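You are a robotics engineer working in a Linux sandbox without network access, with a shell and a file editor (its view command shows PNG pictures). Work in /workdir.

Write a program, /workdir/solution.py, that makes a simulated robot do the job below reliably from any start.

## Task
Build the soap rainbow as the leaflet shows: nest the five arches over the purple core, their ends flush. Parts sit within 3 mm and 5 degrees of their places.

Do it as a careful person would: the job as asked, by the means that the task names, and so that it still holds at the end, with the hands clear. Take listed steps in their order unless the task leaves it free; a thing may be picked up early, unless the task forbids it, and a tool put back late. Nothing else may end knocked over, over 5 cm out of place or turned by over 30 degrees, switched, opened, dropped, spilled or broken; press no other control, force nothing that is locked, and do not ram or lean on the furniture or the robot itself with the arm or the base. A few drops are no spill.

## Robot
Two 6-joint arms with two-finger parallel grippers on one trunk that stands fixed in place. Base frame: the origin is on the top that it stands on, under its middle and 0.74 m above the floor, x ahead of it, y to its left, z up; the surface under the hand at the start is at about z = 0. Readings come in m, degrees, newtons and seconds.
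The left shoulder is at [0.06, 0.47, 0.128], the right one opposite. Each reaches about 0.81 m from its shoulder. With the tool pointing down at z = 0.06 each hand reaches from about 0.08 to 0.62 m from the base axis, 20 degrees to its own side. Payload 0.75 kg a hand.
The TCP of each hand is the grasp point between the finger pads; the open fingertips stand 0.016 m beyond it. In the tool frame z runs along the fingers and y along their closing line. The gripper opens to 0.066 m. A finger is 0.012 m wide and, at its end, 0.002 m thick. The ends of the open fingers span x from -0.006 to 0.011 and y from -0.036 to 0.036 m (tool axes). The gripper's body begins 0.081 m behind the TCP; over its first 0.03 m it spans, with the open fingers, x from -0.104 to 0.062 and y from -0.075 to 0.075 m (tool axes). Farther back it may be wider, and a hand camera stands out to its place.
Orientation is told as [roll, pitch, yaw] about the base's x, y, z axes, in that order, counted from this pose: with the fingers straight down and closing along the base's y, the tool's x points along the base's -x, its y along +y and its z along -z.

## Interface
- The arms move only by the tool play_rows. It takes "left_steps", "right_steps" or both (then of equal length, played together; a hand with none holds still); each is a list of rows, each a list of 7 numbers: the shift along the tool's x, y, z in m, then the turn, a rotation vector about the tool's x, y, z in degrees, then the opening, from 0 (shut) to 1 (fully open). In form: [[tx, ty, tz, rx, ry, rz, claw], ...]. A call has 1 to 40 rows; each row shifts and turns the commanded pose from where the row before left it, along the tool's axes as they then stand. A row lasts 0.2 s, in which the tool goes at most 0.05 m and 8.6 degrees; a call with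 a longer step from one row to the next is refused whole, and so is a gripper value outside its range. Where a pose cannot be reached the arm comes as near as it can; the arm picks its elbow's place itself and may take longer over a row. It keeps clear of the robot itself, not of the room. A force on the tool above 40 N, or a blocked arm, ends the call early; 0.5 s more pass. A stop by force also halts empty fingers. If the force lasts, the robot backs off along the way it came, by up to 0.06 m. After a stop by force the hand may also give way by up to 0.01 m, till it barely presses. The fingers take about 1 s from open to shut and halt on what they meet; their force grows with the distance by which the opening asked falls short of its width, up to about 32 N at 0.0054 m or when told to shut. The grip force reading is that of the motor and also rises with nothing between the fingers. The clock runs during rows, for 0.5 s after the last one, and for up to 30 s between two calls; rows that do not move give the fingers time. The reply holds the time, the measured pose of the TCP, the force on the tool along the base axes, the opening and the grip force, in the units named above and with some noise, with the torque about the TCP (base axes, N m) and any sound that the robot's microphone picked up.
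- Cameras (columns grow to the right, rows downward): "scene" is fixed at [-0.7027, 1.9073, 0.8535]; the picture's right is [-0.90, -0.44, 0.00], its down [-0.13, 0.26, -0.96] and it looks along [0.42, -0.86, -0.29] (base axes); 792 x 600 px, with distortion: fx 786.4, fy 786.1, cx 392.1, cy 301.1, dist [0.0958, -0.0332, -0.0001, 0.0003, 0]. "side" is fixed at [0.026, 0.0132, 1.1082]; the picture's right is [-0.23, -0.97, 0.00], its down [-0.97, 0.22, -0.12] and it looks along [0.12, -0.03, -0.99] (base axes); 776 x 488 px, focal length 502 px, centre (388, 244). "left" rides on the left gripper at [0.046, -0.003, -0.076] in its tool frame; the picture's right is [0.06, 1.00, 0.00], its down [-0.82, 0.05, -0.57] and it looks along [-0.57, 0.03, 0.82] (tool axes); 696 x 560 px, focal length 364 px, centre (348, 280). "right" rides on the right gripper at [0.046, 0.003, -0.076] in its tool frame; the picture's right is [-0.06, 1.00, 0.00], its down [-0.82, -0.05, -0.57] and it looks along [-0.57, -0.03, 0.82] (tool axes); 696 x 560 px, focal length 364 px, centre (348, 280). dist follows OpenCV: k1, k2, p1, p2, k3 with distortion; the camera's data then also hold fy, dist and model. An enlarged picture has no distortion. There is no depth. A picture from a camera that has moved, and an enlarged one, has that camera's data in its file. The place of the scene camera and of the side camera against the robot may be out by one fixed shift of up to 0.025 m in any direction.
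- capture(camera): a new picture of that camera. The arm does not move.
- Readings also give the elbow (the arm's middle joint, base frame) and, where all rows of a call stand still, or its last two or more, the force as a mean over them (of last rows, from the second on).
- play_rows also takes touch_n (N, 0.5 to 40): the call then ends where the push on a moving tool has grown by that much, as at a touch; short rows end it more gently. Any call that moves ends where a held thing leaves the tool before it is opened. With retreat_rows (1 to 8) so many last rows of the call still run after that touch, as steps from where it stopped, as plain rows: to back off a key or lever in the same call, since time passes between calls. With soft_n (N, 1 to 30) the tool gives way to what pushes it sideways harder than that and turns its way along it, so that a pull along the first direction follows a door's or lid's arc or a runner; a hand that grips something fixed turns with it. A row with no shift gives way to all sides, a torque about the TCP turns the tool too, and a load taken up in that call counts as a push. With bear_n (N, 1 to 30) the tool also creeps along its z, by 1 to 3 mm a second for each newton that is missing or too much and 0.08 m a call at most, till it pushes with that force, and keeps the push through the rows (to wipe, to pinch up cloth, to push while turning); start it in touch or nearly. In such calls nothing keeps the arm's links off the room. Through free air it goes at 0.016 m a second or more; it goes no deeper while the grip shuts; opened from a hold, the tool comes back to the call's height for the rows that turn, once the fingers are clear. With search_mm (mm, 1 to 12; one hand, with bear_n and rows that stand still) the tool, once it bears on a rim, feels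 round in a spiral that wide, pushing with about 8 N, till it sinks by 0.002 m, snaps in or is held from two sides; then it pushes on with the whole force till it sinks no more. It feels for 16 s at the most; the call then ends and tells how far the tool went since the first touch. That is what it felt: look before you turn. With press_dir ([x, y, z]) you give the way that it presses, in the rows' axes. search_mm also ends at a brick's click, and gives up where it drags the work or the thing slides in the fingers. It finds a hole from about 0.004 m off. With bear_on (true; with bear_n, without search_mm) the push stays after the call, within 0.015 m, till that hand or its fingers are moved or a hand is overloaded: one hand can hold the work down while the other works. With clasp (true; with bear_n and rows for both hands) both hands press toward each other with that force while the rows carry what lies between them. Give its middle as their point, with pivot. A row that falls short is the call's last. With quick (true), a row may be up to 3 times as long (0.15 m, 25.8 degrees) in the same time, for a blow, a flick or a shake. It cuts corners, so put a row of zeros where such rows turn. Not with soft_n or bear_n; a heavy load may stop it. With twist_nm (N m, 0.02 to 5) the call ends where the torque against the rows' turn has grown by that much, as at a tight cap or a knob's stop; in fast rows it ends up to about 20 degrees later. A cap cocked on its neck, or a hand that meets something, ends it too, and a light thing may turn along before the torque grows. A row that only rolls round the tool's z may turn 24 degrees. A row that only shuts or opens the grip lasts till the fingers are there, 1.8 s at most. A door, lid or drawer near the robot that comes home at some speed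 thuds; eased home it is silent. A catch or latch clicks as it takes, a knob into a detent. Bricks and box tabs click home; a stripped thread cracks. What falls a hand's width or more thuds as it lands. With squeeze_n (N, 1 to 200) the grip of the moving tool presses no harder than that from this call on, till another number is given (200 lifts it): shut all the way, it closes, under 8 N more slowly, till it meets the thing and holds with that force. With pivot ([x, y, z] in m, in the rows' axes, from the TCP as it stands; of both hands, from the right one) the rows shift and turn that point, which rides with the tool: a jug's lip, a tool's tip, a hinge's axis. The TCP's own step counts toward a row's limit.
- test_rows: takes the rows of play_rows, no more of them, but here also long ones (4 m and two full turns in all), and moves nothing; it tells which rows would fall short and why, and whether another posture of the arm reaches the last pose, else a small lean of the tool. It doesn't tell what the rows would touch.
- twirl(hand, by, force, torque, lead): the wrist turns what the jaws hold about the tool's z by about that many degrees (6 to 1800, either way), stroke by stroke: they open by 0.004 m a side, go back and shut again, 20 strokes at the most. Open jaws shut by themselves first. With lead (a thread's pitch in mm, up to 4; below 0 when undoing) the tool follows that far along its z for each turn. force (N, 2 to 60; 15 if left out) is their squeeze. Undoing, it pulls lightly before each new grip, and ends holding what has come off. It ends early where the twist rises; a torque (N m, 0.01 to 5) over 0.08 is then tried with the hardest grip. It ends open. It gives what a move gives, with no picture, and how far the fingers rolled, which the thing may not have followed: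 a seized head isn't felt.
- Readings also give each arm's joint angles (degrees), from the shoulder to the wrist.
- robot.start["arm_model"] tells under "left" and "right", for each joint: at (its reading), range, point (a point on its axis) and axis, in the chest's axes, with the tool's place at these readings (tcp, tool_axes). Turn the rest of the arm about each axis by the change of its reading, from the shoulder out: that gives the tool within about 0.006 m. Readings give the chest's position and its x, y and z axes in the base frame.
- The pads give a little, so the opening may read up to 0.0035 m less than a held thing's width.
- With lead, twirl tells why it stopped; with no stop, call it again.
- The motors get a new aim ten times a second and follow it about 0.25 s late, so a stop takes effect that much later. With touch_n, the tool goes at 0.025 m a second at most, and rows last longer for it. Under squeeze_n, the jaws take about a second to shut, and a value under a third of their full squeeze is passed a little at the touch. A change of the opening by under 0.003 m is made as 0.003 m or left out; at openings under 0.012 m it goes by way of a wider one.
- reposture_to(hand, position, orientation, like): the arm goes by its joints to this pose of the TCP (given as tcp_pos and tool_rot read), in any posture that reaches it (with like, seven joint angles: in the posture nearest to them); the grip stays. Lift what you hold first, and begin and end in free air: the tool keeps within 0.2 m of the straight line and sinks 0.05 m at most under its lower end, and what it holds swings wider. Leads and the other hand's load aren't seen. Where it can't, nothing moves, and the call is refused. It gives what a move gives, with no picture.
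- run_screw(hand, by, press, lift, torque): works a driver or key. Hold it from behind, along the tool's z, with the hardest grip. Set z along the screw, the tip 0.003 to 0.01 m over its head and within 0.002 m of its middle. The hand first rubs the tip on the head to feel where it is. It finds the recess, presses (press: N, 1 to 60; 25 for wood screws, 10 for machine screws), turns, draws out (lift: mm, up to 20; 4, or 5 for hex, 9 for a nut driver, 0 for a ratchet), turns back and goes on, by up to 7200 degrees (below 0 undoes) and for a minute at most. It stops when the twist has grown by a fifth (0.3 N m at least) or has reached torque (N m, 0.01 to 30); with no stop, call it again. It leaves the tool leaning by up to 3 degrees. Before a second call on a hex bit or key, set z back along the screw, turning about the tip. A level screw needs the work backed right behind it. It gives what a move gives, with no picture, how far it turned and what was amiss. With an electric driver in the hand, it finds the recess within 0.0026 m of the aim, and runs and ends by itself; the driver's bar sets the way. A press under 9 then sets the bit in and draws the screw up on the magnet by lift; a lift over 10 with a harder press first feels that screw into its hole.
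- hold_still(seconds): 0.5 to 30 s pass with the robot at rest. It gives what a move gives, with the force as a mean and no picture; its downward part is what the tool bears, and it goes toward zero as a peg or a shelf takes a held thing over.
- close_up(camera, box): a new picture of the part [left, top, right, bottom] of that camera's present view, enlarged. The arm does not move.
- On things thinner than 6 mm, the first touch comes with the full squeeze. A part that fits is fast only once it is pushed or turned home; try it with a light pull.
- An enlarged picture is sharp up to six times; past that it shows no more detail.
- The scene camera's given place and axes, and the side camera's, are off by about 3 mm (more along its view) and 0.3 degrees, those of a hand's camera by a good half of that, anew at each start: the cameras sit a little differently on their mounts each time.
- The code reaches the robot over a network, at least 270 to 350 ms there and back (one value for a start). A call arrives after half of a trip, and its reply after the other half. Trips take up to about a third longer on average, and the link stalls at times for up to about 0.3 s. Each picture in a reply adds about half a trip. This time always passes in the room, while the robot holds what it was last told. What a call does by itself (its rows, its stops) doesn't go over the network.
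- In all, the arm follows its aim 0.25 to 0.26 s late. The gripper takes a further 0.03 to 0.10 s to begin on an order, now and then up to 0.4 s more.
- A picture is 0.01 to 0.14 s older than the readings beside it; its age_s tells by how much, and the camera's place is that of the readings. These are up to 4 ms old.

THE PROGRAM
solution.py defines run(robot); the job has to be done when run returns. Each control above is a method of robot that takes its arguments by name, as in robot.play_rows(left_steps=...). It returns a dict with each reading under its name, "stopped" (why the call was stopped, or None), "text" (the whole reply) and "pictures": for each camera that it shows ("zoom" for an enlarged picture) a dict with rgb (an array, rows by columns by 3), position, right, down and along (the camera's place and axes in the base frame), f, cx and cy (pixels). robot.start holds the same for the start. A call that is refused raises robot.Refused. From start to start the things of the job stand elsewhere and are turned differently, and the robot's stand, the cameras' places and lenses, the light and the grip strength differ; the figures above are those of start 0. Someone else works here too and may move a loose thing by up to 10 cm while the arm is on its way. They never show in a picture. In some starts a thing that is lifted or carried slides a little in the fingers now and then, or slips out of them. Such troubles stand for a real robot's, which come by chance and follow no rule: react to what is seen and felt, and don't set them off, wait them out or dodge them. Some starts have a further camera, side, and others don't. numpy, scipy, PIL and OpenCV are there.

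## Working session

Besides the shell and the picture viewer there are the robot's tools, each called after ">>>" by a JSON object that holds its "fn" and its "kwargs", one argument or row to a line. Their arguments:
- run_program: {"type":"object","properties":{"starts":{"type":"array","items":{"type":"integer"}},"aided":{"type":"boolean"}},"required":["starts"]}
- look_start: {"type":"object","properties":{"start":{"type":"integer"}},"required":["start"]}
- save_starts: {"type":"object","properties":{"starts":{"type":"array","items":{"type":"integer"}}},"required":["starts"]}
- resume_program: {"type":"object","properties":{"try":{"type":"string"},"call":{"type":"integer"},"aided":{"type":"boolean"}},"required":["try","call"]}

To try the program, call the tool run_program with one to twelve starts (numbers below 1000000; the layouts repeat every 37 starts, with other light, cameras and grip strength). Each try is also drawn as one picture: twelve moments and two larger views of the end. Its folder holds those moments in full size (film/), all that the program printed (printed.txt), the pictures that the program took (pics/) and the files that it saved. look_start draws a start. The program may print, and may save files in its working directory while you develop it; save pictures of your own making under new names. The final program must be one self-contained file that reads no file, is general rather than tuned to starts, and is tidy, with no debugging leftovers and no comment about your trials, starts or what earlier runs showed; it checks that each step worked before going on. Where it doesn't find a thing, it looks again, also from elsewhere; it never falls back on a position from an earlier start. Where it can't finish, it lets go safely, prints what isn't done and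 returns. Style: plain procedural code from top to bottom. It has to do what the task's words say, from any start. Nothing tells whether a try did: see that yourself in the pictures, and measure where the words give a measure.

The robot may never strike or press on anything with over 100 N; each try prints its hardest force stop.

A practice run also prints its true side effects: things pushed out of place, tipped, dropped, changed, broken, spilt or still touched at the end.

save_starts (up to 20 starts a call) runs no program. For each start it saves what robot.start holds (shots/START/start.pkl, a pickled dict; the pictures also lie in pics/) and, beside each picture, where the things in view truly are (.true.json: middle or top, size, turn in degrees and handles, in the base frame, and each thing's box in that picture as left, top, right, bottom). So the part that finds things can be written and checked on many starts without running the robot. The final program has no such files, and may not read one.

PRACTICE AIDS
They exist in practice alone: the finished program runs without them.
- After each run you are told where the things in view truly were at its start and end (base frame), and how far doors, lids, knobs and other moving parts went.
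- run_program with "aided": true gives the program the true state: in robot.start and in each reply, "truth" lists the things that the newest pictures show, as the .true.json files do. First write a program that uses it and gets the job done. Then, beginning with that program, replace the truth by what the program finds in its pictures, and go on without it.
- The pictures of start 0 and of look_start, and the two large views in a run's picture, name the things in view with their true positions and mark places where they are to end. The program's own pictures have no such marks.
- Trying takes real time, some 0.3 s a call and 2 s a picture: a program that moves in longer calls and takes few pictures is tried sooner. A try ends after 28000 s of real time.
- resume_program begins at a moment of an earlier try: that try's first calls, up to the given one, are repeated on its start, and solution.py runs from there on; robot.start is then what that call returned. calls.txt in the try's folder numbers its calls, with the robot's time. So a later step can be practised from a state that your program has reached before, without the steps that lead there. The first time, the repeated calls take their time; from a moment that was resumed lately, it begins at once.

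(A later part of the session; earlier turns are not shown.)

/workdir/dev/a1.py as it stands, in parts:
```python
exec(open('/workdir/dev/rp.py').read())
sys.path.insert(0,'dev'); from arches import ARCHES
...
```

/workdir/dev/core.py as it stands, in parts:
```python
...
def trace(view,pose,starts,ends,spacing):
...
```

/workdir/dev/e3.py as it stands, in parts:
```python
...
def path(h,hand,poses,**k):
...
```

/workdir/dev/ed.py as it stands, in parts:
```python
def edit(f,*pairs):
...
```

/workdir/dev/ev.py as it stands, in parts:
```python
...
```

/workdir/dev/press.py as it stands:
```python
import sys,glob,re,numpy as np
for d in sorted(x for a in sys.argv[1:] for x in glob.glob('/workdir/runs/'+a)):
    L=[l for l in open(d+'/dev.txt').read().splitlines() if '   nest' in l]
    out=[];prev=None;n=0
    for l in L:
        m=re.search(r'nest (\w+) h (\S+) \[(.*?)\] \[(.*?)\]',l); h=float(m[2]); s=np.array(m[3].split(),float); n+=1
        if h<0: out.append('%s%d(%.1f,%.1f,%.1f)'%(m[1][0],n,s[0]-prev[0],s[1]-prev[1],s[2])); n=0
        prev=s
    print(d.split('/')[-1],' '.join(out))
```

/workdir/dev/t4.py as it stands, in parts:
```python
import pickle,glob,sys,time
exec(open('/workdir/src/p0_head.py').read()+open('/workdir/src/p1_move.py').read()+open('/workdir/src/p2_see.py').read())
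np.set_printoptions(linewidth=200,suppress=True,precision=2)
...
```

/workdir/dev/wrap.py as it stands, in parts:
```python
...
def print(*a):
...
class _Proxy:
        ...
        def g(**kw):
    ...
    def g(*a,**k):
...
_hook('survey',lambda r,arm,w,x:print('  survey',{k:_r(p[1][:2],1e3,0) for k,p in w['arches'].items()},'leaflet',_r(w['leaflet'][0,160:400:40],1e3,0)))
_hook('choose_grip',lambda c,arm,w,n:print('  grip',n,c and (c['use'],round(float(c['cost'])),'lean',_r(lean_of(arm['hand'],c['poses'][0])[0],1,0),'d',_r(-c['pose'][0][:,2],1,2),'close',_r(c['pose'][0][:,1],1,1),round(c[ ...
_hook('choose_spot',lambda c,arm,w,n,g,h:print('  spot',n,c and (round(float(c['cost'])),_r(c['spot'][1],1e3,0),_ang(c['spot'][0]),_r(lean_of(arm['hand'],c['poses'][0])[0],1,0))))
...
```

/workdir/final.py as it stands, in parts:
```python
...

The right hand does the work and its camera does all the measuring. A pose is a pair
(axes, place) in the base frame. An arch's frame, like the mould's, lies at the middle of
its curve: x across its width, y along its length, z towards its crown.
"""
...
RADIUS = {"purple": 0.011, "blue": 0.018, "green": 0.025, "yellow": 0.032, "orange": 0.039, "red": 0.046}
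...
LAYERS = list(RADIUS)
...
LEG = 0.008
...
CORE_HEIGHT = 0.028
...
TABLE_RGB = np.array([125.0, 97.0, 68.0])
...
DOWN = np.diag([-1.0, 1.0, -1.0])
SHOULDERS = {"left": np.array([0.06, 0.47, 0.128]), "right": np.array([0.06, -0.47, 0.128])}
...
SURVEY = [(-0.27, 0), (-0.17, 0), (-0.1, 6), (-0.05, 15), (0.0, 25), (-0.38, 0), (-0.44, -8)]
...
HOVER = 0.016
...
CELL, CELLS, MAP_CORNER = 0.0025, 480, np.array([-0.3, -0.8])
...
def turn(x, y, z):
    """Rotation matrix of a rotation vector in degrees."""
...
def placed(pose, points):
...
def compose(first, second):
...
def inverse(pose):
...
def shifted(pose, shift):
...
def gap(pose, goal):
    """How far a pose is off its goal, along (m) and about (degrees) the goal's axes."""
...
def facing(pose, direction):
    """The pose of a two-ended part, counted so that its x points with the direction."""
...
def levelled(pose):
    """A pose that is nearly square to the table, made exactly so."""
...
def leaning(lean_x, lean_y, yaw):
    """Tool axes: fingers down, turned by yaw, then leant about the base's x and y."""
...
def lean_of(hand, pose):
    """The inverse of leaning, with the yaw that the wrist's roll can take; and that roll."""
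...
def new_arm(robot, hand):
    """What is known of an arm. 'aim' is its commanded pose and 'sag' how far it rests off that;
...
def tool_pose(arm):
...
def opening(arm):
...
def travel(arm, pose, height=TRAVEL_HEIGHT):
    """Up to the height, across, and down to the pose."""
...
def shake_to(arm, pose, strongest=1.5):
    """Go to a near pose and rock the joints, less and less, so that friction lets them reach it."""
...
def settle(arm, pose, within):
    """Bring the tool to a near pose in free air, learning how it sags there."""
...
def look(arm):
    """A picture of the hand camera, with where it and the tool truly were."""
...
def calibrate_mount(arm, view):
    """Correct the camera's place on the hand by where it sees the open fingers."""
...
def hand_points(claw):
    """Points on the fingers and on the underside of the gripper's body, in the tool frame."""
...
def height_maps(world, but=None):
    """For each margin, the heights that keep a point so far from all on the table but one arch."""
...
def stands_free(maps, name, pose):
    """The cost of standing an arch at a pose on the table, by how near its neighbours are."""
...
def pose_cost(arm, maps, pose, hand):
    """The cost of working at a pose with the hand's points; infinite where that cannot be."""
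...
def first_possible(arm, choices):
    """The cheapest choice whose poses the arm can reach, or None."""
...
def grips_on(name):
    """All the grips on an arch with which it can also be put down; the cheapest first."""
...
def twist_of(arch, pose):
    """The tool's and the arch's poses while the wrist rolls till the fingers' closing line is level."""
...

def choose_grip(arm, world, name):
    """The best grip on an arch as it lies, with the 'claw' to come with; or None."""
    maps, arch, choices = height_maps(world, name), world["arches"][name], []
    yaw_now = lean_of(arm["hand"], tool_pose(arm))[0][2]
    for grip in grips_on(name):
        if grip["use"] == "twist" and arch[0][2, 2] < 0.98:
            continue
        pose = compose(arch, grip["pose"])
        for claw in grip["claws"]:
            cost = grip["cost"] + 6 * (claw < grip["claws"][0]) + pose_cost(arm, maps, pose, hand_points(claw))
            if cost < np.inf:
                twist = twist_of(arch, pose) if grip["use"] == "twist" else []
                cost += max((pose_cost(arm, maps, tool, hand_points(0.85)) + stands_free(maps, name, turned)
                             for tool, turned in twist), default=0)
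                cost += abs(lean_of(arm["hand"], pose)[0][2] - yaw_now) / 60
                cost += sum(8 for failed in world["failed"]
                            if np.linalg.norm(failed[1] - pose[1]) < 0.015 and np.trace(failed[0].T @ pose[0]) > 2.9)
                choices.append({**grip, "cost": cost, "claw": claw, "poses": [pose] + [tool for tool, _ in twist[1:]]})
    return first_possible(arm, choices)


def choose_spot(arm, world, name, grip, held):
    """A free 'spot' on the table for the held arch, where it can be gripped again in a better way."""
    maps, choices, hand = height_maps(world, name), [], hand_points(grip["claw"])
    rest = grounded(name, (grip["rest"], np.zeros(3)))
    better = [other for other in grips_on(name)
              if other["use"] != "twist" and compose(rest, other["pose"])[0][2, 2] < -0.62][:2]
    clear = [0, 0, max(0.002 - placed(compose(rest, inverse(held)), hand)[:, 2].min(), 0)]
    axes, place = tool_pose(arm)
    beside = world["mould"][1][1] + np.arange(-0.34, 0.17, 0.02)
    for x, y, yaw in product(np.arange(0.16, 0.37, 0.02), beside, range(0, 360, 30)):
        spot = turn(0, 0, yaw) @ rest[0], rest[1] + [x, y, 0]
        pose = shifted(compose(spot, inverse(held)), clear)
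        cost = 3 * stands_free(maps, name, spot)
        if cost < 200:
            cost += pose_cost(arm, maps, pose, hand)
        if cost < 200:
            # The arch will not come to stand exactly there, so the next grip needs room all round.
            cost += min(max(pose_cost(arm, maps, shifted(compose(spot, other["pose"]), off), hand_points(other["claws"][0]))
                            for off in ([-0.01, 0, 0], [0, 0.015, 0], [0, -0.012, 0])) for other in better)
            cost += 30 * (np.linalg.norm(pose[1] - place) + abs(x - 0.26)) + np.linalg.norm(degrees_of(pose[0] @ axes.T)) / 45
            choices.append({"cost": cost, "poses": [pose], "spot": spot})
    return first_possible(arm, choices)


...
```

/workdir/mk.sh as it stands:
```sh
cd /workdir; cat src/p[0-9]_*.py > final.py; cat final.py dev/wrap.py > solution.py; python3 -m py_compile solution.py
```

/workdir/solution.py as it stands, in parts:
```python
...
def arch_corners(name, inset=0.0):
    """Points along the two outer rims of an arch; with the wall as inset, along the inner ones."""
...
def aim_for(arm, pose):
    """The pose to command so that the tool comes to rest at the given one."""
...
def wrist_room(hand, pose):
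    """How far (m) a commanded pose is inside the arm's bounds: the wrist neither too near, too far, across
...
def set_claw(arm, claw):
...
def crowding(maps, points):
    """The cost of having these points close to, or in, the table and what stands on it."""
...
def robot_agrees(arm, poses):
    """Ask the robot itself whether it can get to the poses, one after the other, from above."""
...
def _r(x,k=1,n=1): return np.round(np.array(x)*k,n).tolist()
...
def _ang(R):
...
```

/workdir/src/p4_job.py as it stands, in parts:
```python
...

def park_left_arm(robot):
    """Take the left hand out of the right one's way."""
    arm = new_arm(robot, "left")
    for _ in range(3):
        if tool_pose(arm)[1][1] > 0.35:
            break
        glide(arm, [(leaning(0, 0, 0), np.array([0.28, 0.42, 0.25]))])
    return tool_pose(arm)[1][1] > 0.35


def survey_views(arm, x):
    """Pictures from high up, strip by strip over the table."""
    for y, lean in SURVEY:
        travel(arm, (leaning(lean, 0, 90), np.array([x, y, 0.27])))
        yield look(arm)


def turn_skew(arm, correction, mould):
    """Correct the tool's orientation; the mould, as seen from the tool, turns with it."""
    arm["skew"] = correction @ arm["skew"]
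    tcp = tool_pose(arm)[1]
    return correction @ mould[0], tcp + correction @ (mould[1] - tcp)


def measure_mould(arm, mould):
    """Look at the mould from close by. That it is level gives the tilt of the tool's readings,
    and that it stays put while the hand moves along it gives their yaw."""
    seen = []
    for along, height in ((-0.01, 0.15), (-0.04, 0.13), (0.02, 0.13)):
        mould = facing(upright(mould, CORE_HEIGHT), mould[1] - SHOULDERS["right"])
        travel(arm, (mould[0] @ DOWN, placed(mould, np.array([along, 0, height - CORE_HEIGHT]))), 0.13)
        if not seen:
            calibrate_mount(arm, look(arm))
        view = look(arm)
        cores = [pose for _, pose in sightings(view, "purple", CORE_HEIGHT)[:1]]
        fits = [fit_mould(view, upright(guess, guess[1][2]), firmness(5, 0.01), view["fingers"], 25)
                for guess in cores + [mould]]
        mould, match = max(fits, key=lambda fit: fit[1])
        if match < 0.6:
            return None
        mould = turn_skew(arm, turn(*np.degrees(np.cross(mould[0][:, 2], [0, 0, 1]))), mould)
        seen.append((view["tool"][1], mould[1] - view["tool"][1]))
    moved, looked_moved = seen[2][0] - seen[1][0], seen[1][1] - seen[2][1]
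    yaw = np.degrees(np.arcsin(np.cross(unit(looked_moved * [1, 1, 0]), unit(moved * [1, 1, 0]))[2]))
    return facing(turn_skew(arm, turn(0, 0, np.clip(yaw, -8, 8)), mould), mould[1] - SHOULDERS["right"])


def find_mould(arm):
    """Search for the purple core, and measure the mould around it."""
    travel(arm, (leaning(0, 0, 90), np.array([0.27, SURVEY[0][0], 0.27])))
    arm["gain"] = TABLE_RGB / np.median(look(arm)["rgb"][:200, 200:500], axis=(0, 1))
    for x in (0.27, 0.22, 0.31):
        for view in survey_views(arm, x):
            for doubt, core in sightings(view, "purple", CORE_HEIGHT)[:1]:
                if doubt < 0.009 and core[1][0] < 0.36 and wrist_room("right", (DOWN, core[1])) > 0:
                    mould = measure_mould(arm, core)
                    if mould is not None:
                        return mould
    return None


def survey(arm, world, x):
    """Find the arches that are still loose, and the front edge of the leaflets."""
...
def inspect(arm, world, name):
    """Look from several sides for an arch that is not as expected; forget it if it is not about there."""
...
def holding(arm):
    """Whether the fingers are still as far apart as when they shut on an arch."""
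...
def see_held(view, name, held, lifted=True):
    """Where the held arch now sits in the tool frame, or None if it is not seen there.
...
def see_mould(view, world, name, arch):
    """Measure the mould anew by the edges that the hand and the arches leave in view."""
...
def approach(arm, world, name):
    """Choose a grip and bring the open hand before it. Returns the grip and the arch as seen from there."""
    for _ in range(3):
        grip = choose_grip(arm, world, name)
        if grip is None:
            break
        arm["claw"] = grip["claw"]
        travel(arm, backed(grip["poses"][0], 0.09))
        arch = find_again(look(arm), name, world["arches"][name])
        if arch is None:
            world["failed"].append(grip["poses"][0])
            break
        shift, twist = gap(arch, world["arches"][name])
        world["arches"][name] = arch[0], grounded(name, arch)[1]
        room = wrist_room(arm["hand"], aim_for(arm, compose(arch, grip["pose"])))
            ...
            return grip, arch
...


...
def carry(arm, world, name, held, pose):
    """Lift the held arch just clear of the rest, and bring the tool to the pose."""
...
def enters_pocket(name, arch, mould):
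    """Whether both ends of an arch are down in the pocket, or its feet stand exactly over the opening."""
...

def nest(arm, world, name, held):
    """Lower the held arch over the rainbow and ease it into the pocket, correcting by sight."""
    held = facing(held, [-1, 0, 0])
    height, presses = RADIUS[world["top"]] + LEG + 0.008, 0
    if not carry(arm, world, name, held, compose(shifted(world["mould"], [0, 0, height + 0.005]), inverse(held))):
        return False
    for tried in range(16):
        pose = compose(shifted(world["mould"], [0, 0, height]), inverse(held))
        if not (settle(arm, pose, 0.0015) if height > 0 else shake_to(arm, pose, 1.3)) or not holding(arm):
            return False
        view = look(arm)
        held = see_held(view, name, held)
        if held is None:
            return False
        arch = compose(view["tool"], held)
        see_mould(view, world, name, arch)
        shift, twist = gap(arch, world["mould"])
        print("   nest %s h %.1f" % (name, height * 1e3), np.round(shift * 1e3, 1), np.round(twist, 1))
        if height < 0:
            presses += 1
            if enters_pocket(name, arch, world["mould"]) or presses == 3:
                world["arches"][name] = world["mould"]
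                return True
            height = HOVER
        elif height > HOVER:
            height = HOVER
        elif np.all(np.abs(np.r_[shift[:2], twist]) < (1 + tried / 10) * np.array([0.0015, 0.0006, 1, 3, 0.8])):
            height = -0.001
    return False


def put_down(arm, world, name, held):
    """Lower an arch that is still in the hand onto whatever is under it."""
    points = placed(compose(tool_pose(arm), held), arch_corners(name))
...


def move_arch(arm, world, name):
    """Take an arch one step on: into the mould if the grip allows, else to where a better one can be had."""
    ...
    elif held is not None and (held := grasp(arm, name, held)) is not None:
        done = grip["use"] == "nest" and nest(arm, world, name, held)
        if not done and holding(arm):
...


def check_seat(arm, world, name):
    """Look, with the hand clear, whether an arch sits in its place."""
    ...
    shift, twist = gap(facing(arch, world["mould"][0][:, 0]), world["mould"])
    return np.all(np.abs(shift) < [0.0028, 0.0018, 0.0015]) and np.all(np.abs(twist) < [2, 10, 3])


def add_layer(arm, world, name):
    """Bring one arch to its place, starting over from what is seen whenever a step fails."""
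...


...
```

View /workdir/v/s.png

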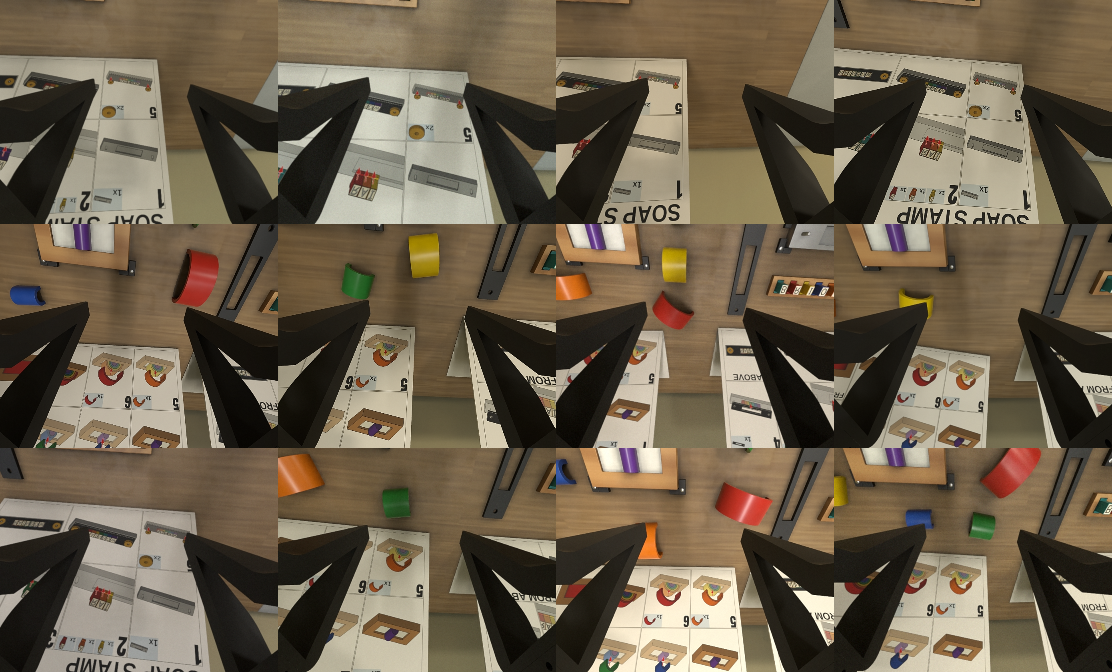

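```bash
cd /workdir && cat > /tmp/e2.py <<'E'
import sys; sys.path.insert(0,'/workdir/dev')
from ed import edit
edit('p0_head.py',('''The right hand does the work and its camera does all the measuring. A pose is a pair
(axes, place) in the base frame. An arch's frame, like the mould's, lies at the middle of
its curve: x across its width, y along its length, z towards its crown.''',
'''The right hand builds; the left one only brings it arches that it cannot take. The hand
cameras do all the measuring. A pose is a pair (axes, place) in the base frame. An arch's
frame, like the mould's, lies at the middle of its curve: x across its width, y along its
length, z towards its crown.'''))
edit('p3_plan.py',(('def choose_grip','def choose_spot'),'''def grip_choices(arm, world, name):
    """The grips that an arm may have on an arch as it lies, each with the 'claw' to come with."""
    maps, arch = height_maps(world, name), world["arches"][name]
    yaw_now = lean_of(arm["hand"], tool_pose(arm))[0][2]
    for grip in grips_on(name):
        if grip["use"] == "twist" and arch[0][2, 2] < 0.98:
            continue
        pose = compose(arch, grip["pose"])
        for claw in grip["claws"]:
            cost = grip["cost"] + 6 * (claw < grip["claws"][0]) + pose_cost(arm, maps, pose, hand_points(claw))
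            if cost < np.inf:
                twist = twist_of(arch, pose) if grip["use"] == "twist" else []
                cost += max((pose_cost(arm, maps, tool, hand_points(0.85)) + stands_free(maps, name, turned)
                             for tool, turned in twist), default=0)
                cost += abs(lean_of(arm["hand"], pose)[0][2] - yaw_now) / 60
                cost += sum(8 for failed in world["failed"]
                            if np.linalg.norm(failed[1] - pose[1]) < 0.015 and np.trace(failed[0].T @ pose[0]) > 2.9)
                yield {**grip, "cost": cost, "claw": claw, "poses": [pose] + [tool for tool, _ in twist[1:]]}


def choose_grip(arm, world, name):
    return first_possible(arm, grip_choices(arm, world, name))


def needs_helper(helper, world, name):
    """Whether the left hand can take an arch much better than the right one."""
    best = min((choice["cost"] for choice in grip_choices(helper, world, name)), default=np.inf)
    grip = choose_grip(world["builder"], world, name)
    return best + 50 < (np.inf if grip is None else grip["cost"])


'''),
('"""A free \'spot\' on the table for the held arch, where it can be gripped again in a better way."""','"""A free \'spot\' on the table for the held arch, where the right hand can grip it in a better way."""'),
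('''    beside = world["mould"][1][1] + np.arange(-0.34, 0.17, 0.02)
    for x, y, yaw in product(np.arange(0.16, 0.37, 0.02), beside, range(0, 360, 30)):''','''    for x, y, yaw in product(np.arange(0.16, 0.37, 0.02), np.arange(-0.46, 0.07, 0.02), range(0, 360, 30)):'''),
('''            cost += min(max(pose_cost(arm, maps, shifted(compose(spot, other["pose"]), off), hand_points(other["claws"][0]))
''','''            cost += min(max(pose_cost(world["builder"], maps, shifted(compose(spot, other["pose"]), off),
                                      hand_points(other["claws"][0]))
'''))
edit('p4_job.py',(('def park_left_arm','def survey_views'),'''def park(arm):
    """Take a hand to its own side, clear of the work and of the other arm."""
    place = np.array([0.27, 0.85 * SHOULDERS[arm["hand"]][1], 0.25])
    return any(travel(arm, (DOWN, place)) for _ in range(3))


def balance_colours(arm, y):
    """Take the camera's colour cast from the bare table under the hand."""
    travel(arm, (leaning(0, 0, -90 * np.sign(y)), np.array([0.27, y, 0.27])))
    view = look(arm)
    arm["gain"] = arm["gain"] * TABLE_RGB / np.median(view["rgb"][:200, 200:500], axis=(0, 1))


'''),
('''    travel(arm, (leaning(0, 0, 90), np.array([0.27, SURVEY[0][0], 0.27])))
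    arm["gain"] = TABLE_RGB / np.median(look(arm)["rgb"][:200, 200:500], axis=(0, 1))
''','''    balance_colours(arm, SURVEY[0][0])
'''),
(('def turn_skew','def measure_mould'),'''def turn_skew(arm, correction, seen):
    """Correct the tool's orientation; a pose that was seen from the tool turns with it."""
    arm["skew"] = correction @ arm["skew"]
    tcp = tool_pose(arm)[1]
    return correction @ seen[0], tcp + correction @ (seen[1] - tcp)


'''),
('''        shift, twist = gap(arch, world["arches"][name])
''','''        if arm is not world["builder"]:
            arch = turn_skew(arm, levelled(arch)[0] @ arch[0].T, arch)
        shift, twist = gap(arch, world["arches"][name])
'''),
(('def nest(','def put_down'),'''def nest(arm, world, name, held):
    """Lower the held arch over the rainbow and ease it into the pocket, correcting by sight."""
    held = facing(held, [-1, 0, 0])
    target, presses = np.array([0, 0, RADIUS[world["top"]] + LEG + 0.008]), 0
    if not carry(arm, world, name, held, compose(shifted(world["mould"], target + [0, 0, 0.005]), inverse(held))):
        return False
    for tried in range(18):
        pose = compose((world["mould"][0], placed(world["mould"], target)), inverse(held))
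        if not (settle(arm, pose, 0.0015) if target[2] > 0 else shake_to(arm, pose)) or not holding(arm):
            return False
        view = look(arm)
        held = see_held(view, name, held)
        if held is None:
            return False
        arch = compose(view["tool"], held)
        see_mould(view, world, name, arch)
        shift, twist = gap(arch, world["mould"])
        print("   nest %s h %.1f" % (name, target[2] * 1e3), np.round(shift * 1e3, 1), np.round(twist, 1))
        if target[2] < 0:
            presses += 1
            if enters_pocket(name, arch, world["mould"]) or presses == 6:
                world["arches"][name] = world["mould"]
                return True
            # It rests on the rim, where the push bends the arm aside: slide it back over the opening.
            target = np.clip(target - [0.5 * shift[0], 0.8 * shift[1], 0.0005], -0.006, 0.006)
        elif target[2] > HOVER:
            target[2] = HOVER
        elif np.all(np.abs(np.r_[shift[:2], twist]) < (1 + tried / 5) * np.array([0.0015, 0.0006, 1, 3, 0.7])):
            target[2] = -0.001
    return False


'''),
('done = grip["use"] == "nest" and nest(','done = grip["use"] == "nest" and arm is world["builder"] and nest('),
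('def check_seat','''def fetch(helper, world, name):
    """Have the left hand move an arch to where the right one can take it."""
    if not park(world["builder"]):
        return False
    balance_colours(helper, 0.12)
    calibrate_mount(helper, look(helper))
    done = move_arch(helper, world, name)
    park(helper)
    return done


def check_seat'''),
('[0.0028, 0.0018, 0.0015]','[0.0028, 0.0018, 0.002]'),
(('def add_layer',None),'''def add_layer(arm, helper, world, name):
    """Bring one arch to its place, starting over from what is seen whenever a step fails."""
    surveys = 0
    for _ in range(16):
        if name not in world["arches"]:
            survey(arm, world, (0.27, 0.22, 0.31)[surveys % 3])
            surveys += 1
        elif np.linalg.norm(world["arches"][name][1] - world["mould"][1]) < 0.02 and check_seat(arm, world, name):
            del world["arches"][name]
            world["top"] = name
            return True
        elif not (fetch(helper, world, name) if needs_helper(helper, world, name) else move_arch(arm, world, name)):
            print("The", name, "arch is not where it should be; looking for it.")
            arm["claw"] = 1.0
            inspect(arm, world, name)
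    return False


def run(robot):
    arm, helper = new_arm(robot, "right"), new_arm(robot, "left")
    if not park(helper):
        print("Not done: the left arm could not be moved out of the way.")
        return
    world = {"mould": find_mould(arm), "top": "purple", "builder": arm, "arches": {}, "missed": [], "failed": []}
    if world["mould"] is None:
        print("Not done: the mould was not found.")
    else:
        for name in LAYERS[1:]:
            if not add_layer(arm, helper, world, name):
                print("Not done:", ", ".join(LAYERS[LAYERS.index(name):]), "not nested.")
                break
        else:
            print("The rainbow is built.")
    park(arm)
'''),
('< 0.74:','< 0.78:'))
E
python3 /tmp/e2.py && sed -i "s/print('  grip',n,c and/print('  grip',n,arm['hand'][0],c and/" dev/wrap.py && sed -i 's/r"grip (\\w+) (?:None/r"grip (\\w+) (?:[lr] )?(?:None/' dev/ev.py && sh mk.sh && cat > dev/cover.py <<'E'
import sys,numpy as np,cv2
sys.path.insert(0,'.')
import final as F
from final import *
from multiprocessing import Pool
F.tool_pose=lambda arm:arm['pose']
name=sys.argv[1]; front=float(sys.argv[2])
xs=np.arange(-0.04,0.47,0.03); ys=np.arange(-0.56,0.25,0.04); yaws=range(0,180,30)
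def one(xy):
    out=[]
    world={'mould':(turn(0,0,90),np.array([.24,-.15,CORE_HEIGHT])),'top':'purple','failed':[],'leaflet':np.full((1,CELLS),front)}
    for yaw in yaws:
        world['arches']={name:(turn(0,0,yaw),np.array([*xy,LEG]))}; c=[]
        for hand in('right','left'):
            arm={'pose':(leaning(0,0,0),np.array([.24,-.1,.1])),'hand':hand,'sag':np.array([.002,0,-.006,0,0,0]),'skew':np.eye(3)}
            if hand=='left' and (c[0]<50 or xy[1]<-.3): c.append(np.inf); continue
            c.append(min((g['cost'] for g in grip_choices(arm,world,name)),default=np.inf))
        out.append('.' if c[0]<25 else 'L' if c[1]+50<c[0] else 'm' if c[0]<60 else 't' if c[0]<np.inf else 'X')
    return ''.join(out)
with Pool(2) as p: res=p.map(one,[(x,y) for y in ys for x in xs])
print('      '+' '.join('%6.2f'%x for x in xs))
for j,y in enumerate(ys): print('%5.2f '%y+' '.join(res[j*len(xs):(j+1)*len(xs)]))
E
time OMP_NUM_THREADS=1 python3 dev/cover.py yellow 0.46
```

```text
Still running in the background as job /tmp/bash_jobs.1000/153a6258d04d (pid 4846).
```

```bash
cat /tmp/bash_jobs.1000/153a6258d04d/stdout /tmp/bash_jobs.1000/153a6258d04d/stderr
```

```text
       -0.04  -0.01   0.02   0.05   0.08   0.11   0.14   0.17   0.20   0.23   0.26   0.29   0.32   0.35   0.38   0.41   0.44
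-0.56 XXXttt XXtttX XXXXXX XXXXXX XXXXXX tXttmt mttmmm mmtmmm ..m... ...... ...... ...... ...... ...... ...... .....m m.mtmm
-0.52 XXXXXX XXXXXX XXXXXX XXXXXX XXXXXX XXXXXX XXXXXX mtttmm mmmmmm ...... ...... ...... ...... ...... ...... ...... m.mtm.
-0.48 XXXXXX XXXXXX XXXXXX XXXXXX XXXXXX XXXXXX XXXXXX mttttm mmmtmm ...m.. ...... ...... ...... ...... ...... ...... m.mtm.
-0.44 XXXXXX XXXXXX XXXXXX XXXXXX XXXXXX XXXXXX XXXXXX mmtttt mmmtmm ...... ...... ...... ...... ...... ...... ...... m.mtm.
-0.40 XXXXXX XXXXXX XXXXXX XXXXXX XXXXXX XXXXXX tmmttt mmmmtt mmmmmm ...... ...... ...... ...... ...... ...... ...... m.mtm.
-0.36 XXXXXX XXXXXX XXXXXX XtttXX ttmttX tmmttt mmmmtt mmmmmm ...... ...... ...... ...... ...... ...... ...... .m.... mmmtm.
-0.32 XXXXXX tttXtX tmtttt tmmttt mmmttt mmmmtt m.m.mm ...... ...... ...... ...... ...... ...... ...... ...... .m.... .mmtm.
-0.28 XXXtXX mttttt mmtttt mmtttm mmmttm ...... ...... ...... ...... ...... ...... ...... ...... ...... ...... .m.... .mmtm.
-0.24 XXXtXX mttttt mmtttm mmtttm mmmtmm ...... ...... ...... ...... ...... ...... ...... ...... ...... ...... .m.... .mmtm.
-0.20 XXXXXX tttttt mttttm mmttmm mmmtmm ..mm.. ...... ...... ...... m..... m..... ...... ...... ...... ...... .m.... .mmtm.
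-0.16 XXXXXX XttttX mttttm mmttmm mmttmm mmmmm. ...... ...... ...XXm ...mXm .mXX.. ..tX.. ...... ...... ...... .m.... .mttm.
-0.12 XXXXXX XXttXX mttttm mttttm mmttmm mmmmmm ...... ...... .XX... XXX..X X...XX ....m. ...... ...... ...... .m.... .mttm.
-0.08 XXXXXX XXXXXX tttttt mttttm mmttmm mmmtmm ...m.. ...... ...... ...... ...... ...... ...... ...... ...... ...... .mttm.
-0.04 XXXXXX XXXXXX tttttX mttttm mmttmm mmttmm .mmmm. ...... ...... ...... ...... ...... ...... ...... ...... ...... ..ttt.
 0.00 XXXXXX XXXXXX XXttLX mLtttm mtLttm mmttmm mmmmmm ...... ...... ...... ...... ...... ...... ...... ...... ..m.mm mmttLL
 0.04 XXXXXX XXXXXX LXLLLL tLtttt mLLttm mmLtmm mmttmm ...m.. ...... ...... ...... ...... .....m m.m.mm mmmmmL mmmmLL mmttLL
 0.08 XXXXXX XXXXXX LLLLLL LLLttL mLLttm mLLtmm mLLLmm .mLmmm ...... ...... m.mm.m mmmmmL mmmmmL LmmmLL LmmmLL LmmLLL LttLLL
 0.12 XXXXXX XXXLLX LLLLLL LLLLLL LLLttm LLLLtm LLLLmm LLLLmm LLmmmL LLmmmL LmmmmL LmmmmL LmmmLL LmmmLL LLmLLL LLLLLL LLtLLL
 0.16 XXXXXX XXLLLL LLLLLL LLLLLL LLLLLL LLLLtt LLLLmL LLLLmL LLLmmL LLLmLL LLmmLL LLmmLL LLLLLL LLLLLL LLLLLL LLLLLL LLLLLL
 0.20 XXXXXX LLLLLL LLLLLL LLLLLL LLLLLL LLLLLL LLLLLL LLLLLL LLLLLL LLLLLL LLLLLL LLLLLL LLLLLL LLLLLL LLLLLL LLLLLL LLLLLL
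 0.24 XXXLXX LLLLLL LLLLLL LLLLLL LLLLLL LLLLLL LLLLLL LLLLLL LLLLLL LLLLLL LLLLLL LLLLLL LLLLLL LLLLLL LLLLLL LLLLLL LLLLLL

real	18m0.437s
user	33m35.378s
sys	0m2.756s
```

>>> {"fn": "run_program", "kwargs": {
  "starts": [11,12,17,18,19,22],
  "aided": true
}}

```text
start 11: the program ran to its end; ended at 660 s after 217 calls; force stops 0; side effects: none; picture: runs/017_start11/film.png
truly, at the start (base frame, m): blue soap arch middle [0.353, -0.085, 0.013], turned -178.0 degrees; green soap arch middle [0.365, 0.036, 0.017], turned -10.0 degrees; yellow soap arch middle [0.296, -0.235, 0.02], turned 72.0 degrees; orange soap arch middle [0.327, -0.349, 0.024], turned 96.0 degrees; red soap arch middle [0.257, 0.072, 0.027], turned 144.0 degrees; rainbow mould middle [0.24, -0.1, 0.02], turned -90.0 degrees; clamp frame middle [0.29, 0.188, 0.004], turned 0.0 degrees; rainbow leaflet middle [0.524, -0.162, 0.133], turned -94.0 degrees; teal letter block middle [0.315, 0.27, 0.021], turned -90.0 degrees; red letter block middle [0.315, 0.3, 0.021], turned -90.0 degrees; letter rack middle [0.315, 0.36, 0.006], turned -90.0 degrees; stamp leaflet middle [0.529, 0.36, 0.133], turned -90.0 degrees
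truly, at the end (base frame, m): blue soap arch middle [0.24, -0.099, 0.033], turned -90.0 degrees; green soap arch middle [0.241, -0.099, 0.037], turned -90.0 degrees; yellow soap arch middle [0.241, -0.098, 0.04], turned 90.0 degrees; orange soap arch middle [0.24, -0.098, 0.044], turned 90.0 degrees; red soap arch middle [0.241, -0.099, 0.047], turned 90.0 degrees; letter rack middle [0.315, 0.36, 0.006], turned -90.0 degrees; red letter block middle [0.315, 0.3, 0.021], turned -90.0 degrees; teal letter block middle [0.315, 0.27, 0.021], turned -90.0 degrees; stamp leaflet middle [0.529, 0.36, 0.133], turned -90.0 degrees; clamp frame middle [0.29, 0.188, 0.004], turned 0.0 degrees; rainbow mould middle [0.24, -0.099, 0.02], turned -90.0 degrees; rainbow leaflet middle [0.524, -0.162, 0.133], turned -94.0 degrees
216 The rainbow is built.

start 12: the program ran to its end; ended at 841 s after 270 calls; force stops 0; side effects: none; picture: runs/017_start12/film.png
truly, at the start (base frame, m): blue soap arch middle [0.098, -0.04, 0.013], turned 85.0 degrees; green soap arch middle [0.389, 0.021, 0.017], turned -72.0 degrees; yellow soap arch middle [0.147, -0.299, 0.02], turned -121.0 degrees; orange soap arch middle [0.368, -0.11, 0.024], turned 109.0 degrees; red soap arch middle [0.104, -0.143, 0.027], turned 61.0 degrees; green letter block middle [0.315, 0.4, 0.021], turned -90.0 degrees; purple letter block middle [0.315, 0.37, 0.021], turned -90.0 degrees; stamp leaflet middle [0.529, 0.31, 0.133], turned -90.0 degrees; orange letter block middle [0.315, 0.34, 0.021], turned -90.0 degrees; blue letter block middle [0.315, 0.31, 0.021], turned -90.0 degrees; letter rack middle [0.315, 0.31, 0.006], turned -90.0 degrees; yellow letter block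 middle [0.315, 0.28, 0.021], turned -90.0 degrees; red letter block middle [0.315, 0.25, 0.021], turned -90.0 degrees; soap stamp body middle [0.217, 0.31, 0.02], turned -90.0 degrees; teal letter block middle [0.315, 0.22, 0.021], turned -90.0 degrees; rainbow mould middle [0.24, -0.15, 0.02], turned -90.0 degrees
truly, at the end (base frame, m): blue soap arch middle [0.241, -0.15, 0.033], turned 90.0 degrees; green soap arch middle [0.241, -0.15, 0.037], turned -90.0 degrees; yellow soap arch middle [0.24, -0.15, 0.04], turned -90.0 degrees; orange soap arch middle [0.241, -0.15, 0.044], turned 90.0 degrees; red soap arch middle [0.24, -0.15, 0.047], turned 90.0 degrees; green letter block middle [0.315, 0.4, 0.021], turned -90.0 degrees; purple letter block middle [0.315, 0.37, 0.021], turned -90.0 degrees; orange letter block middle [0.315, 0.34, 0.021], turned -90.0 degrees; blue letter block middle [0.315, 0.31, 0.021], turned -90.0 degrees; soap stamp body middle [0.217, 0.31, 0.02], turned -90.0 degrees; yellow letter block middle [0.315, 0.28, 0.021], turned -90.0 degrees; letter rack middle [0.315, 0.31, 0.006], turned -90.0 degrees; red letter block middle [0.315, 0.25, 0.021], turned -90.0 degrees; teal letter block middle [0.315, 0.22, 0.021], turned -90.0 degrees; stamp leaflet middle [0.529, 0.31, 0.133], turned -90.0 degrees; rainbow mould middle [0.24, -0.15, 0.02], turned -90.0 degrees
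134 move cut short: stopped in row 6 (right hand): the held thing left the tool; the commanded pose is now the measured one
136 The yellow arch is not where it should be; looking for it.
269 The rainbow is built.

start 17: the program ran to its end; ended at 696 s after 219 calls; force stops 0; side effects: none; picture: runs/017_start17/film.png
truly, at the start (base frame, m): blue soap arch middle [0.344, -0.057, 0.013], turned 114.0 degrees; green soap arch middle [0.106, -0.004, 0.017], turned 24.0 degrees; yellow soap arch middle [0.303, -0.235, 0.02], turned -98.0 degrees; orange soap arch middle [0.13, -0.211, 0.024], turned -111.0 degrees; red soap arch middle [0.308, 0.098, 0.027], turned 51.0 degrees; rainbow mould middle [0.24, -0.1, 0.02], turned -90.0 degrees; clamp frame middle [0.29, 0.188, 0.004], turned 0.0 degrees; rainbow leaflet middle [0.574, -0.121, 0.133], turned -99.0 degrees; teal letter block middle [0.315, 0.27, 0.021], turned -90.0 degrees; red letter block middle [0.315, 0.3, 0.021], turned -90.0 degrees; yellow letter block middle [0.315, 0.33, 0.021], turned -90.0 degrees; letter rack middle [0.315, 0.36, 0.006], turned -90.0 degrees; soap stamp body middle [0.217, 0.36, 0.02], turned -90.0 degrees; stamp leaflet middle [0.529, 0.36, 0.133], turned -90.0 degrees
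truly, at the end (base frame, m): blue soap arch middle [0.24, -0.1, 0.033], turned 90.0 degrees; green soap arch middle [0.239, -0.1, 0.037], turned 89.0 degrees; yellow soap arch middle [0.24, -0.099, 0.04], turned -91.0 degrees; orange soap arch middle [0.24, -0.099, 0.044], turned -91.0 degrees; red soap arch middle [0.241, -0.099, 0.047], turned 89.0 degrees; yellow letter block middle [0.315, 0.33, 0.021], turned -90.0 degrees; soap stamp body middle [0.217, 0.36, 0.02], turned -90.0 degrees; letter rack middle [0.315, 0.36, 0.006], turned -90.0 degrees; red letter block middle [0.315, 0.3, 0.021], turned -90.0 degrees; teal letter block middle [0.315, 0.27, 0.021], turned -90.0 degrees; stamp leaflet middle [0.529, 0.36, 0.133], turned -90.0 degrees; clamp frame middle [0.29, 0.188, 0.004], turned 0.0 degrees; rainbow mould middle [0.24, -0.1, 0.02], turned -90.0 degrees; rainbow leaflet middle [0.574, -0.121, 0.133], turned -99.0 degrees
218 The rainbow is built.

start 18: the program ran to its end; ended at 610 s after 192 calls; force stops 0; side effects: none; picture: runs/017_start18/film.png
truly, at the start (base frame, m): blue soap arch middle [0.313, -0.165, 0.013], turned -23.0 degrees; green soap arch middle [0.29, 0.007, 0.017], turned -16.0 degrees; yellow soap arch middle [0.304, -0.29, 0.02], turned -178.0 degrees; orange soap arch middle [0.243, -0.438, 0.024], turned 72.0 degrees; red soap arch middle [0.173, -0.008, 0.027], turned -19.0 degrees; green letter block middle [0.265, 0.35, 0.021], turned -90.0 degrees; stamp leaflet middle [0.479, 0.26, 0.133], turned -90.0 degrees; purple letter block middle [0.265, 0.32, 0.021], turned -90.0 degrees; orange letter block middle [0.265, 0.29, 0.021], turned -90.0 degrees; rainbow leaflet middle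 [0.514, -0.297, 0.133], turned -92.0 degrees; blue letter block middle [0.265, 0.26, 0.021], turned -90.0 degrees; letter rack middle [0.265, 0.26, 0.006], turned -90.0 degrees; yellow letter block middle [0.265, 0.23, 0.021], turned -90.0 degrees; red letter block middle [0.265, 0.2, 0.021], turned -90.0 degrees; soap stamp body middle [0.167, 0.26, 0.02], turned -90.0 degrees; teal letter block middle [0.265, 0.17, 0.021], turned -90.0 degrees
truly, at the end (base frame, m): blue soap arch middle [0.19, -0.2, 0.033], turned -90.0 degrees; green soap arch middle [0.19, -0.2, 0.037], turned -90.0 degrees; yellow soap arch middle [0.189, -0.2, 0.04], turned -90.0 degrees; orange soap arch middle [0.19, -0.199, 0.044], turned 90.0 degrees; red soap arch middle [0.189, -0.199, 0.047], turned -90.0 degrees; green letter block middle [0.265, 0.35, 0.021], turned -90.0 degrees; purple letter block middle [0.265, 0.32, 0.021], turned -90.0 degrees; orange letter block middle [0.265, 0.29, 0.021], turned -90.0 degrees; blue letter block middle [0.265, 0.26, 0.021], turned -90.0 degrees; letter rack middle [0.265, 0.26, 0.006], turned -90.0 degrees; yellow letter block middle [0.265, 0.23, 0.021], turned -90.0 degrees; soap stamp body middle [0.167, 0.26, 0.02], turned -90.0 degrees; stamp leaflet middle [0.479, 0.26, 0.133], turned -90.0 degrees; red letter block middle [0.265, 0.2, 0.021], turned -90.0 degrees; rainbow leaflet middle [0.514, -0.297, 0.133], turned -92.0 degrees; rainbow mould middle [0.19, -0.2, 0.02], turned -90.0 degrees
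191 The rainbow is built.

start 19: the program ran to its end; ended at 730 s after 250 calls; force stops 0; side effects: none; picture: runs/017_start19/film.png
truly, at the start (base frame, m): blue soap arch middle [0.379, 0.062, 0.013], turned -175.0 degrees; green soap arch middle [0.134, -0.039, 0.017], turned -119.0 degrees; yellow soap arch middle [0.369, -0.12, 0.02], turned -57.0 degrees; orange soap arch middle [0.337, -0.302, 0.024], turned -55.0 degrees; red soap arch middle [0.312, 0.09, 0.027], turned -95.0 degrees; clamp frame middle [0.29, 0.188, 0.004], turned 0.0 degrees; teal letter block middle [0.315, 0.27, 0.021], turned -90.0 degrees; red letter block middle [0.315, 0.3, 0.021], turned -90.0 degrees; rainbow mould middle [0.24, -0.1, 0.02], turned -90.0 degrees; yellow letter block middle [0.315, 0.33, 0.021], turned -90.0 degrees; blue letter block middle [0.315, 0.36, 0.021], turned -90.0 degrees; letter rack middle [0.315, 0.36, 0.006], turned -90.0 degrees; rainbow leaflet middle [0.571, -0.17, 0.133], turned -94.0 degrees; stamp leaflet middle [0.529, 0.36, 0.133], turned -90.0 degrees; soap stamp body middle [0.217, 0.36, 0.02], turned -90.0 degrees
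truly, at the end (base frame, m): blue soap arch middle [0.239, -0.1, 0.033], turned 90.0 degrees; green soap arch middle [0.238, -0.1, 0.037], turned -90.0 degrees; yellow soap arch middle [0.239, -0.1, 0.04], turned -90.0 degrees; orange soap arch middle [0.238, -0.1, 0.044], turned -90.0 degrees; red soap arch middle [0.238, -0.1, 0.047], turned -90.0 degrees; blue letter block middle [0.315, 0.36, 0.021], turned -90.0 degrees; yellow letter block middle [0.315, 0.33, 0.021], turned -90.0 degrees; soap stamp body middle [0.217, 0.36, 0.02], turned -90.0 degrees; letter rack middle [0.315, 0.36, 0.006], turned -90.0 degrees; red letter block middle [0.315, 0.3, 0.021], turned -90.0 degrees; teal letter block middle [0.315, 0.27, 0.021], turned -90.0 degrees; stamp leaflet middle [0.529, 0.36, 0.133], turned -90.0 degrees; clamp frame middle [0.29, 0.188, 0.004], turned 0.0 degrees; rainbow mould middle [0.239, -0.099, 0.02], turned -90.0 degrees; rainbow leaflet middle [0.571, -0.17, 0.133], turned -94.0 degrees
159 The orange arch is not where it should be; looking for it.
249 The rainbow is built.

start 22: the program ran to its end; ended at 647 s after 210 calls; force stops 0; side effects: none; picture: runs/017_start22/film.png
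truly, at the start (base frame, m): blue soap arch middle [0.128, -0.177, 0.013], turned -68.0 degrees; green soap arch middle [0.151, 0.027, 0.017], turned 38.0 degrees; yellow soap arch middle [0.282, 0.037, 0.02], turned 29.0 degrees; orange soap arch middle [0.36, -0.329, 0.024], turned 28.0 degrees; red soap arch middle [0.237, -0.285, 0.027], turned 39.0 degrees; stamp leaflet middle [0.529, 0.36, 0.133], turned -90.0 degrees; green letter block middle [0.315, 0.45, 0.021], turned -90.0 degrees; purple letter block middle [0.315, 0.42, 0.021], turned -90.0 degrees; orange letter block middle [0.315, 0.39, 0.021], turned -90.0 degrees; blue letter block middle [0.315, 0.36, 0.021], turned -90.0 degrees; letter rack middle [0.315, 0.36, 0.006], turned -90.0 degrees; yellow letter block middle [0.315, 0.33, 0.021], turned -90.0 degrees; red letter block middle [0.315, 0.3, 0.021], turned -90.0 degrees; teal letter block middle [0.315, 0.27, 0.021], turned -90.0 degrees; soap stamp body middle [0.217, 0.36, 0.02], turned -90.0 degrees; clamp frame middle [0.29, 0.188, 0.004], turned 0.0 degrees
truly, at the end (base frame, m): blue soap arch middle [0.24, -0.101, 0.033], turned -90.0 degrees; green soap arch middle [0.241, -0.101, 0.037], turned 90.0 degrees; yellow soap arch middle [0.24, -0.1, 0.04], turned -90.0 degrees; orange soap arch middle [0.24, -0.101, 0.044], turned 90.0 degrees; red soap arch middle [0.241, -0.101, 0.047], turned 90.0 degrees; orange letter block middle [0.315, 0.39, 0.021], turned -90.0 degrees; purple letter block middle [0.315, 0.42, 0.021], turned -90.0 degrees; blue letter block middle [0.315, 0.36, 0.021], turned -90.0 degrees; green letter block middle [0.315, 0.45, 0.021], turned -90.0 degrees; yellow letter block middle [0.315,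 0.33, 0.021], turned -90.0 degrees; soap stamp body middle [0.217, 0.36, 0.02], turned -90.0 degrees; letter rack middle [0.315, 0.36, 0.006], turned -90.0 degrees; red letter block middle [0.315, 0.3, 0.021], turned -90.0 degrees; teal letter block middle [0.315, 0.27, 0.021], turned -90.0 degrees; stamp leaflet middle [0.529, 0.36, 0.133], turned -90.0 degrees; clamp frame middle [0.29, 0.188, 0.004], turned 0.0 degrees
101 The yellow arch is not where it should be; looking for it.
209 The rainbow is built.
```

```bash
cd /workdir && python3 dev/press.py '017_*'; grep -H "grip [a-z]* l " runs/017_*/dev.txt | cut -c1-170; python3 dev/ev.py '017_*'; grep -h cpu runs/017_*/dev.txt; sed -n 55,66p runs/016_start11/calls.txt | cut -c1-120
```

```text
017_start11 b5(0.6,0.0,2.4) g4(1.5,-0.8,3.9) g1(0.0,0.6,3.8) y4(-0.6,-0.2,2.3) o4(-0.6,-0.7,1.5) r7(1.7,-0.8,3.0)
017_start12 b5(2.6,-2.8,4.4) b1(-0.3,3.2,4.0) g5(0.8,-0.3,0.7) y3(-0.4,-3.7,4.9) y1(1.4,2.9,3.1) y1(-0.1,0.7,3.3) o5(2.4,-0.7,3.4) o1(0.5,0.2,3.3) o1(-0.2,0.5,3.2) r4(0.9,-1.3,1.6)
017_start17 b3(0.4,0.9,1.3) g4(-0.4,-0.3,1.3) y4(-0.8,0.6,2.6) o4(0.8,-0.7,2.1) r6(1.8,0.4,2.1)
017_start18 b7(2.0,-2.0,3.0) b1(0.0,0.1,2.9) g5(1.7,-1.0,3.3) y7(0.6,-1.3,2.4) o5(2.5,-1.5,2.8) r6(0.0,-1.2,1.7)
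017_start19 b3(-0.6,-0.2,3.0) g6(-0.9,-0.1,1.9) y3(1.8,-0.4,2.6) o3(-1.5,0.9,2.0) r4(1.3,-0.3,2.2)
017_start22 b4(0.7,-0.3,2.7) g5(0.5,0.0,0.0) y3(1.2,-3.1,4.5) y1(-1.7,3.2,1.8) o7(1.6,-0.1,2.3) r5(0.6,-0.2,3.1)
017_start12 ('yellow', 'nest', '[-6.0, 4.0, 58.0]', '[0.12, -0.0, 0.99]') ['134 stopped in row 6 the held thing left the tool']
       133 held yellow ([-0.0, -1.3, -0.1], [-0.2, 0.3, 0.3]) 0.0445 ([0.148, -0.299, 0.02], -120.0, 0)
       145 any yellow ([149.0, -301.0, 14.0], 'yaw-120 up[-0.0, 0.0, 1.0]') ([0.147, -0.301, 0.02], -121.0, 0)
017_start19 ('orange', 'nest', '[0.0, 0.0, 125.0]', '[-0.0, -0.0, 1.0]') []
       157 again orange None ([0.252, -0.33, 0.024], -64.0, 0)
       168 any orange ([252.0, -332.0, 22.0], 'yaw116 up[0.0, 0.0, 1.0]') ([0.252, -0.33, 0.024], -64.0, 0)
017_start22 ('yellow', 'nest', '[0.0, 0.0, 208.0]', '[-0.0, -0.0, 1.0]') []
       99 again yellow None ([0.334, 0.045, 0.02], 20.0, 0)
       110 any yellow ([339.0, 41.0, 19.0], 'yaw-161 up[0.01, 0.01, 1.0]') ([0.334, 0.045, 0.02], 20.0, 0)
217   cpu 35.537910663
270   cpu 33.351467733
219   cpu 31.963373004999998
192   cpu 24.278861779
250   cpu 46.80212904
210   cpu 25.603919174999998
55 133.2 s test_rows
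56 137.8 s play_rows
57 138.2 s capture
58 140.4 s play_rows
59 146.8 s play_rows
60 153.0 s play_rows
61 159.2 s play_rows
62 159.5 s capture
63 161.9 s play_rows
64 163.9 s play_rows
65 164.3 s test_rows
66 164.6 s test_rows
```

```bash
cd /workdir && cat > dev/sab.py <<'E'

# ---- practice: bring about hard states on purpose
_MODE='@MODE@'; _done=set(); _rng=[None]
_nest=nest; _needs=needs_helper
def needs_helper(helper,world,name):
    if _MODE=='left' and name not in _done:
        _done.add(name)
        if min((c['cost'] for c in grip_choices(helper,world,name)),default=np.inf)<90: return True
    return _needs(helper,world,name)
def nest(arm,world,name,held):
    if _MODE=='left' or name in _done: return _nest(arm,world,name,held)
    _done.add(name); rng=np.random.default_rng(int(abs(tool_pose(arm)[1].sum())*1e5))
    held=facing(held,[-1,0,0]); maps=height_maps(world,name)
    for _ in range(3000):
        if _MODE=='mould':
            off=rng.uniform(-1,1,2)*[.075,.055]; 
            arch=compose(world['mould'],(turn(0,0,rng.uniform(-40,40)),np.r_[off,RADIUS[world['top']]+LEG+.02]))
            pose=compose(arch,inverse(held))
            if pose_cost(arm,maps,pose,hand_points(1.0))<20: break
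        else:
            tilt=turn(rng.choice([-1,1])*50,0,0) if _MODE=='end' else turn(0,rng.choice([-1,1])*75,0)
            spot=turn(0,0,rng.uniform(0,360)),np.array([rng.uniform(.15,.36),rng.uniform(-.4,.05),LEG])
            arch=spot[0]@tilt,spot[1]*[1,1,0]
            arch=shifted(arch,[0,0,(.02 if _MODE=='end' else .04)-placed(arch,arch_corners(name))[:,2].min()])
            pose=compose(arch,inverse(held)); aim=aim_for(arm,pose)
            if stands_free(maps,name,spot)==0 and wrist_room('right',aim)>.02 and abs(lean_of('right',aim)[1])<150 and crowding(maps,placed(pose,hand_points(1.0)))==0 and robot_agrees(arm,[pose]): break
    else: return _nest(arm,world,name,held)
    print('  DROP',name,_r(arch[1],1e3,0),_ang(arch[0]))
    if carry(arm,world,name,held,pose): set_claw(arm,1.0)
    arm['claw']=1.0
    return False
E
cat > mks.sh <<'E'
cd /workdir; sh mk.sh; sed "s/@MODE@/$1/" dev/sab.py >> solution.py; python3 -m py_compile solution.py
E
sh mks.sh left
```

```text
(no output)
```

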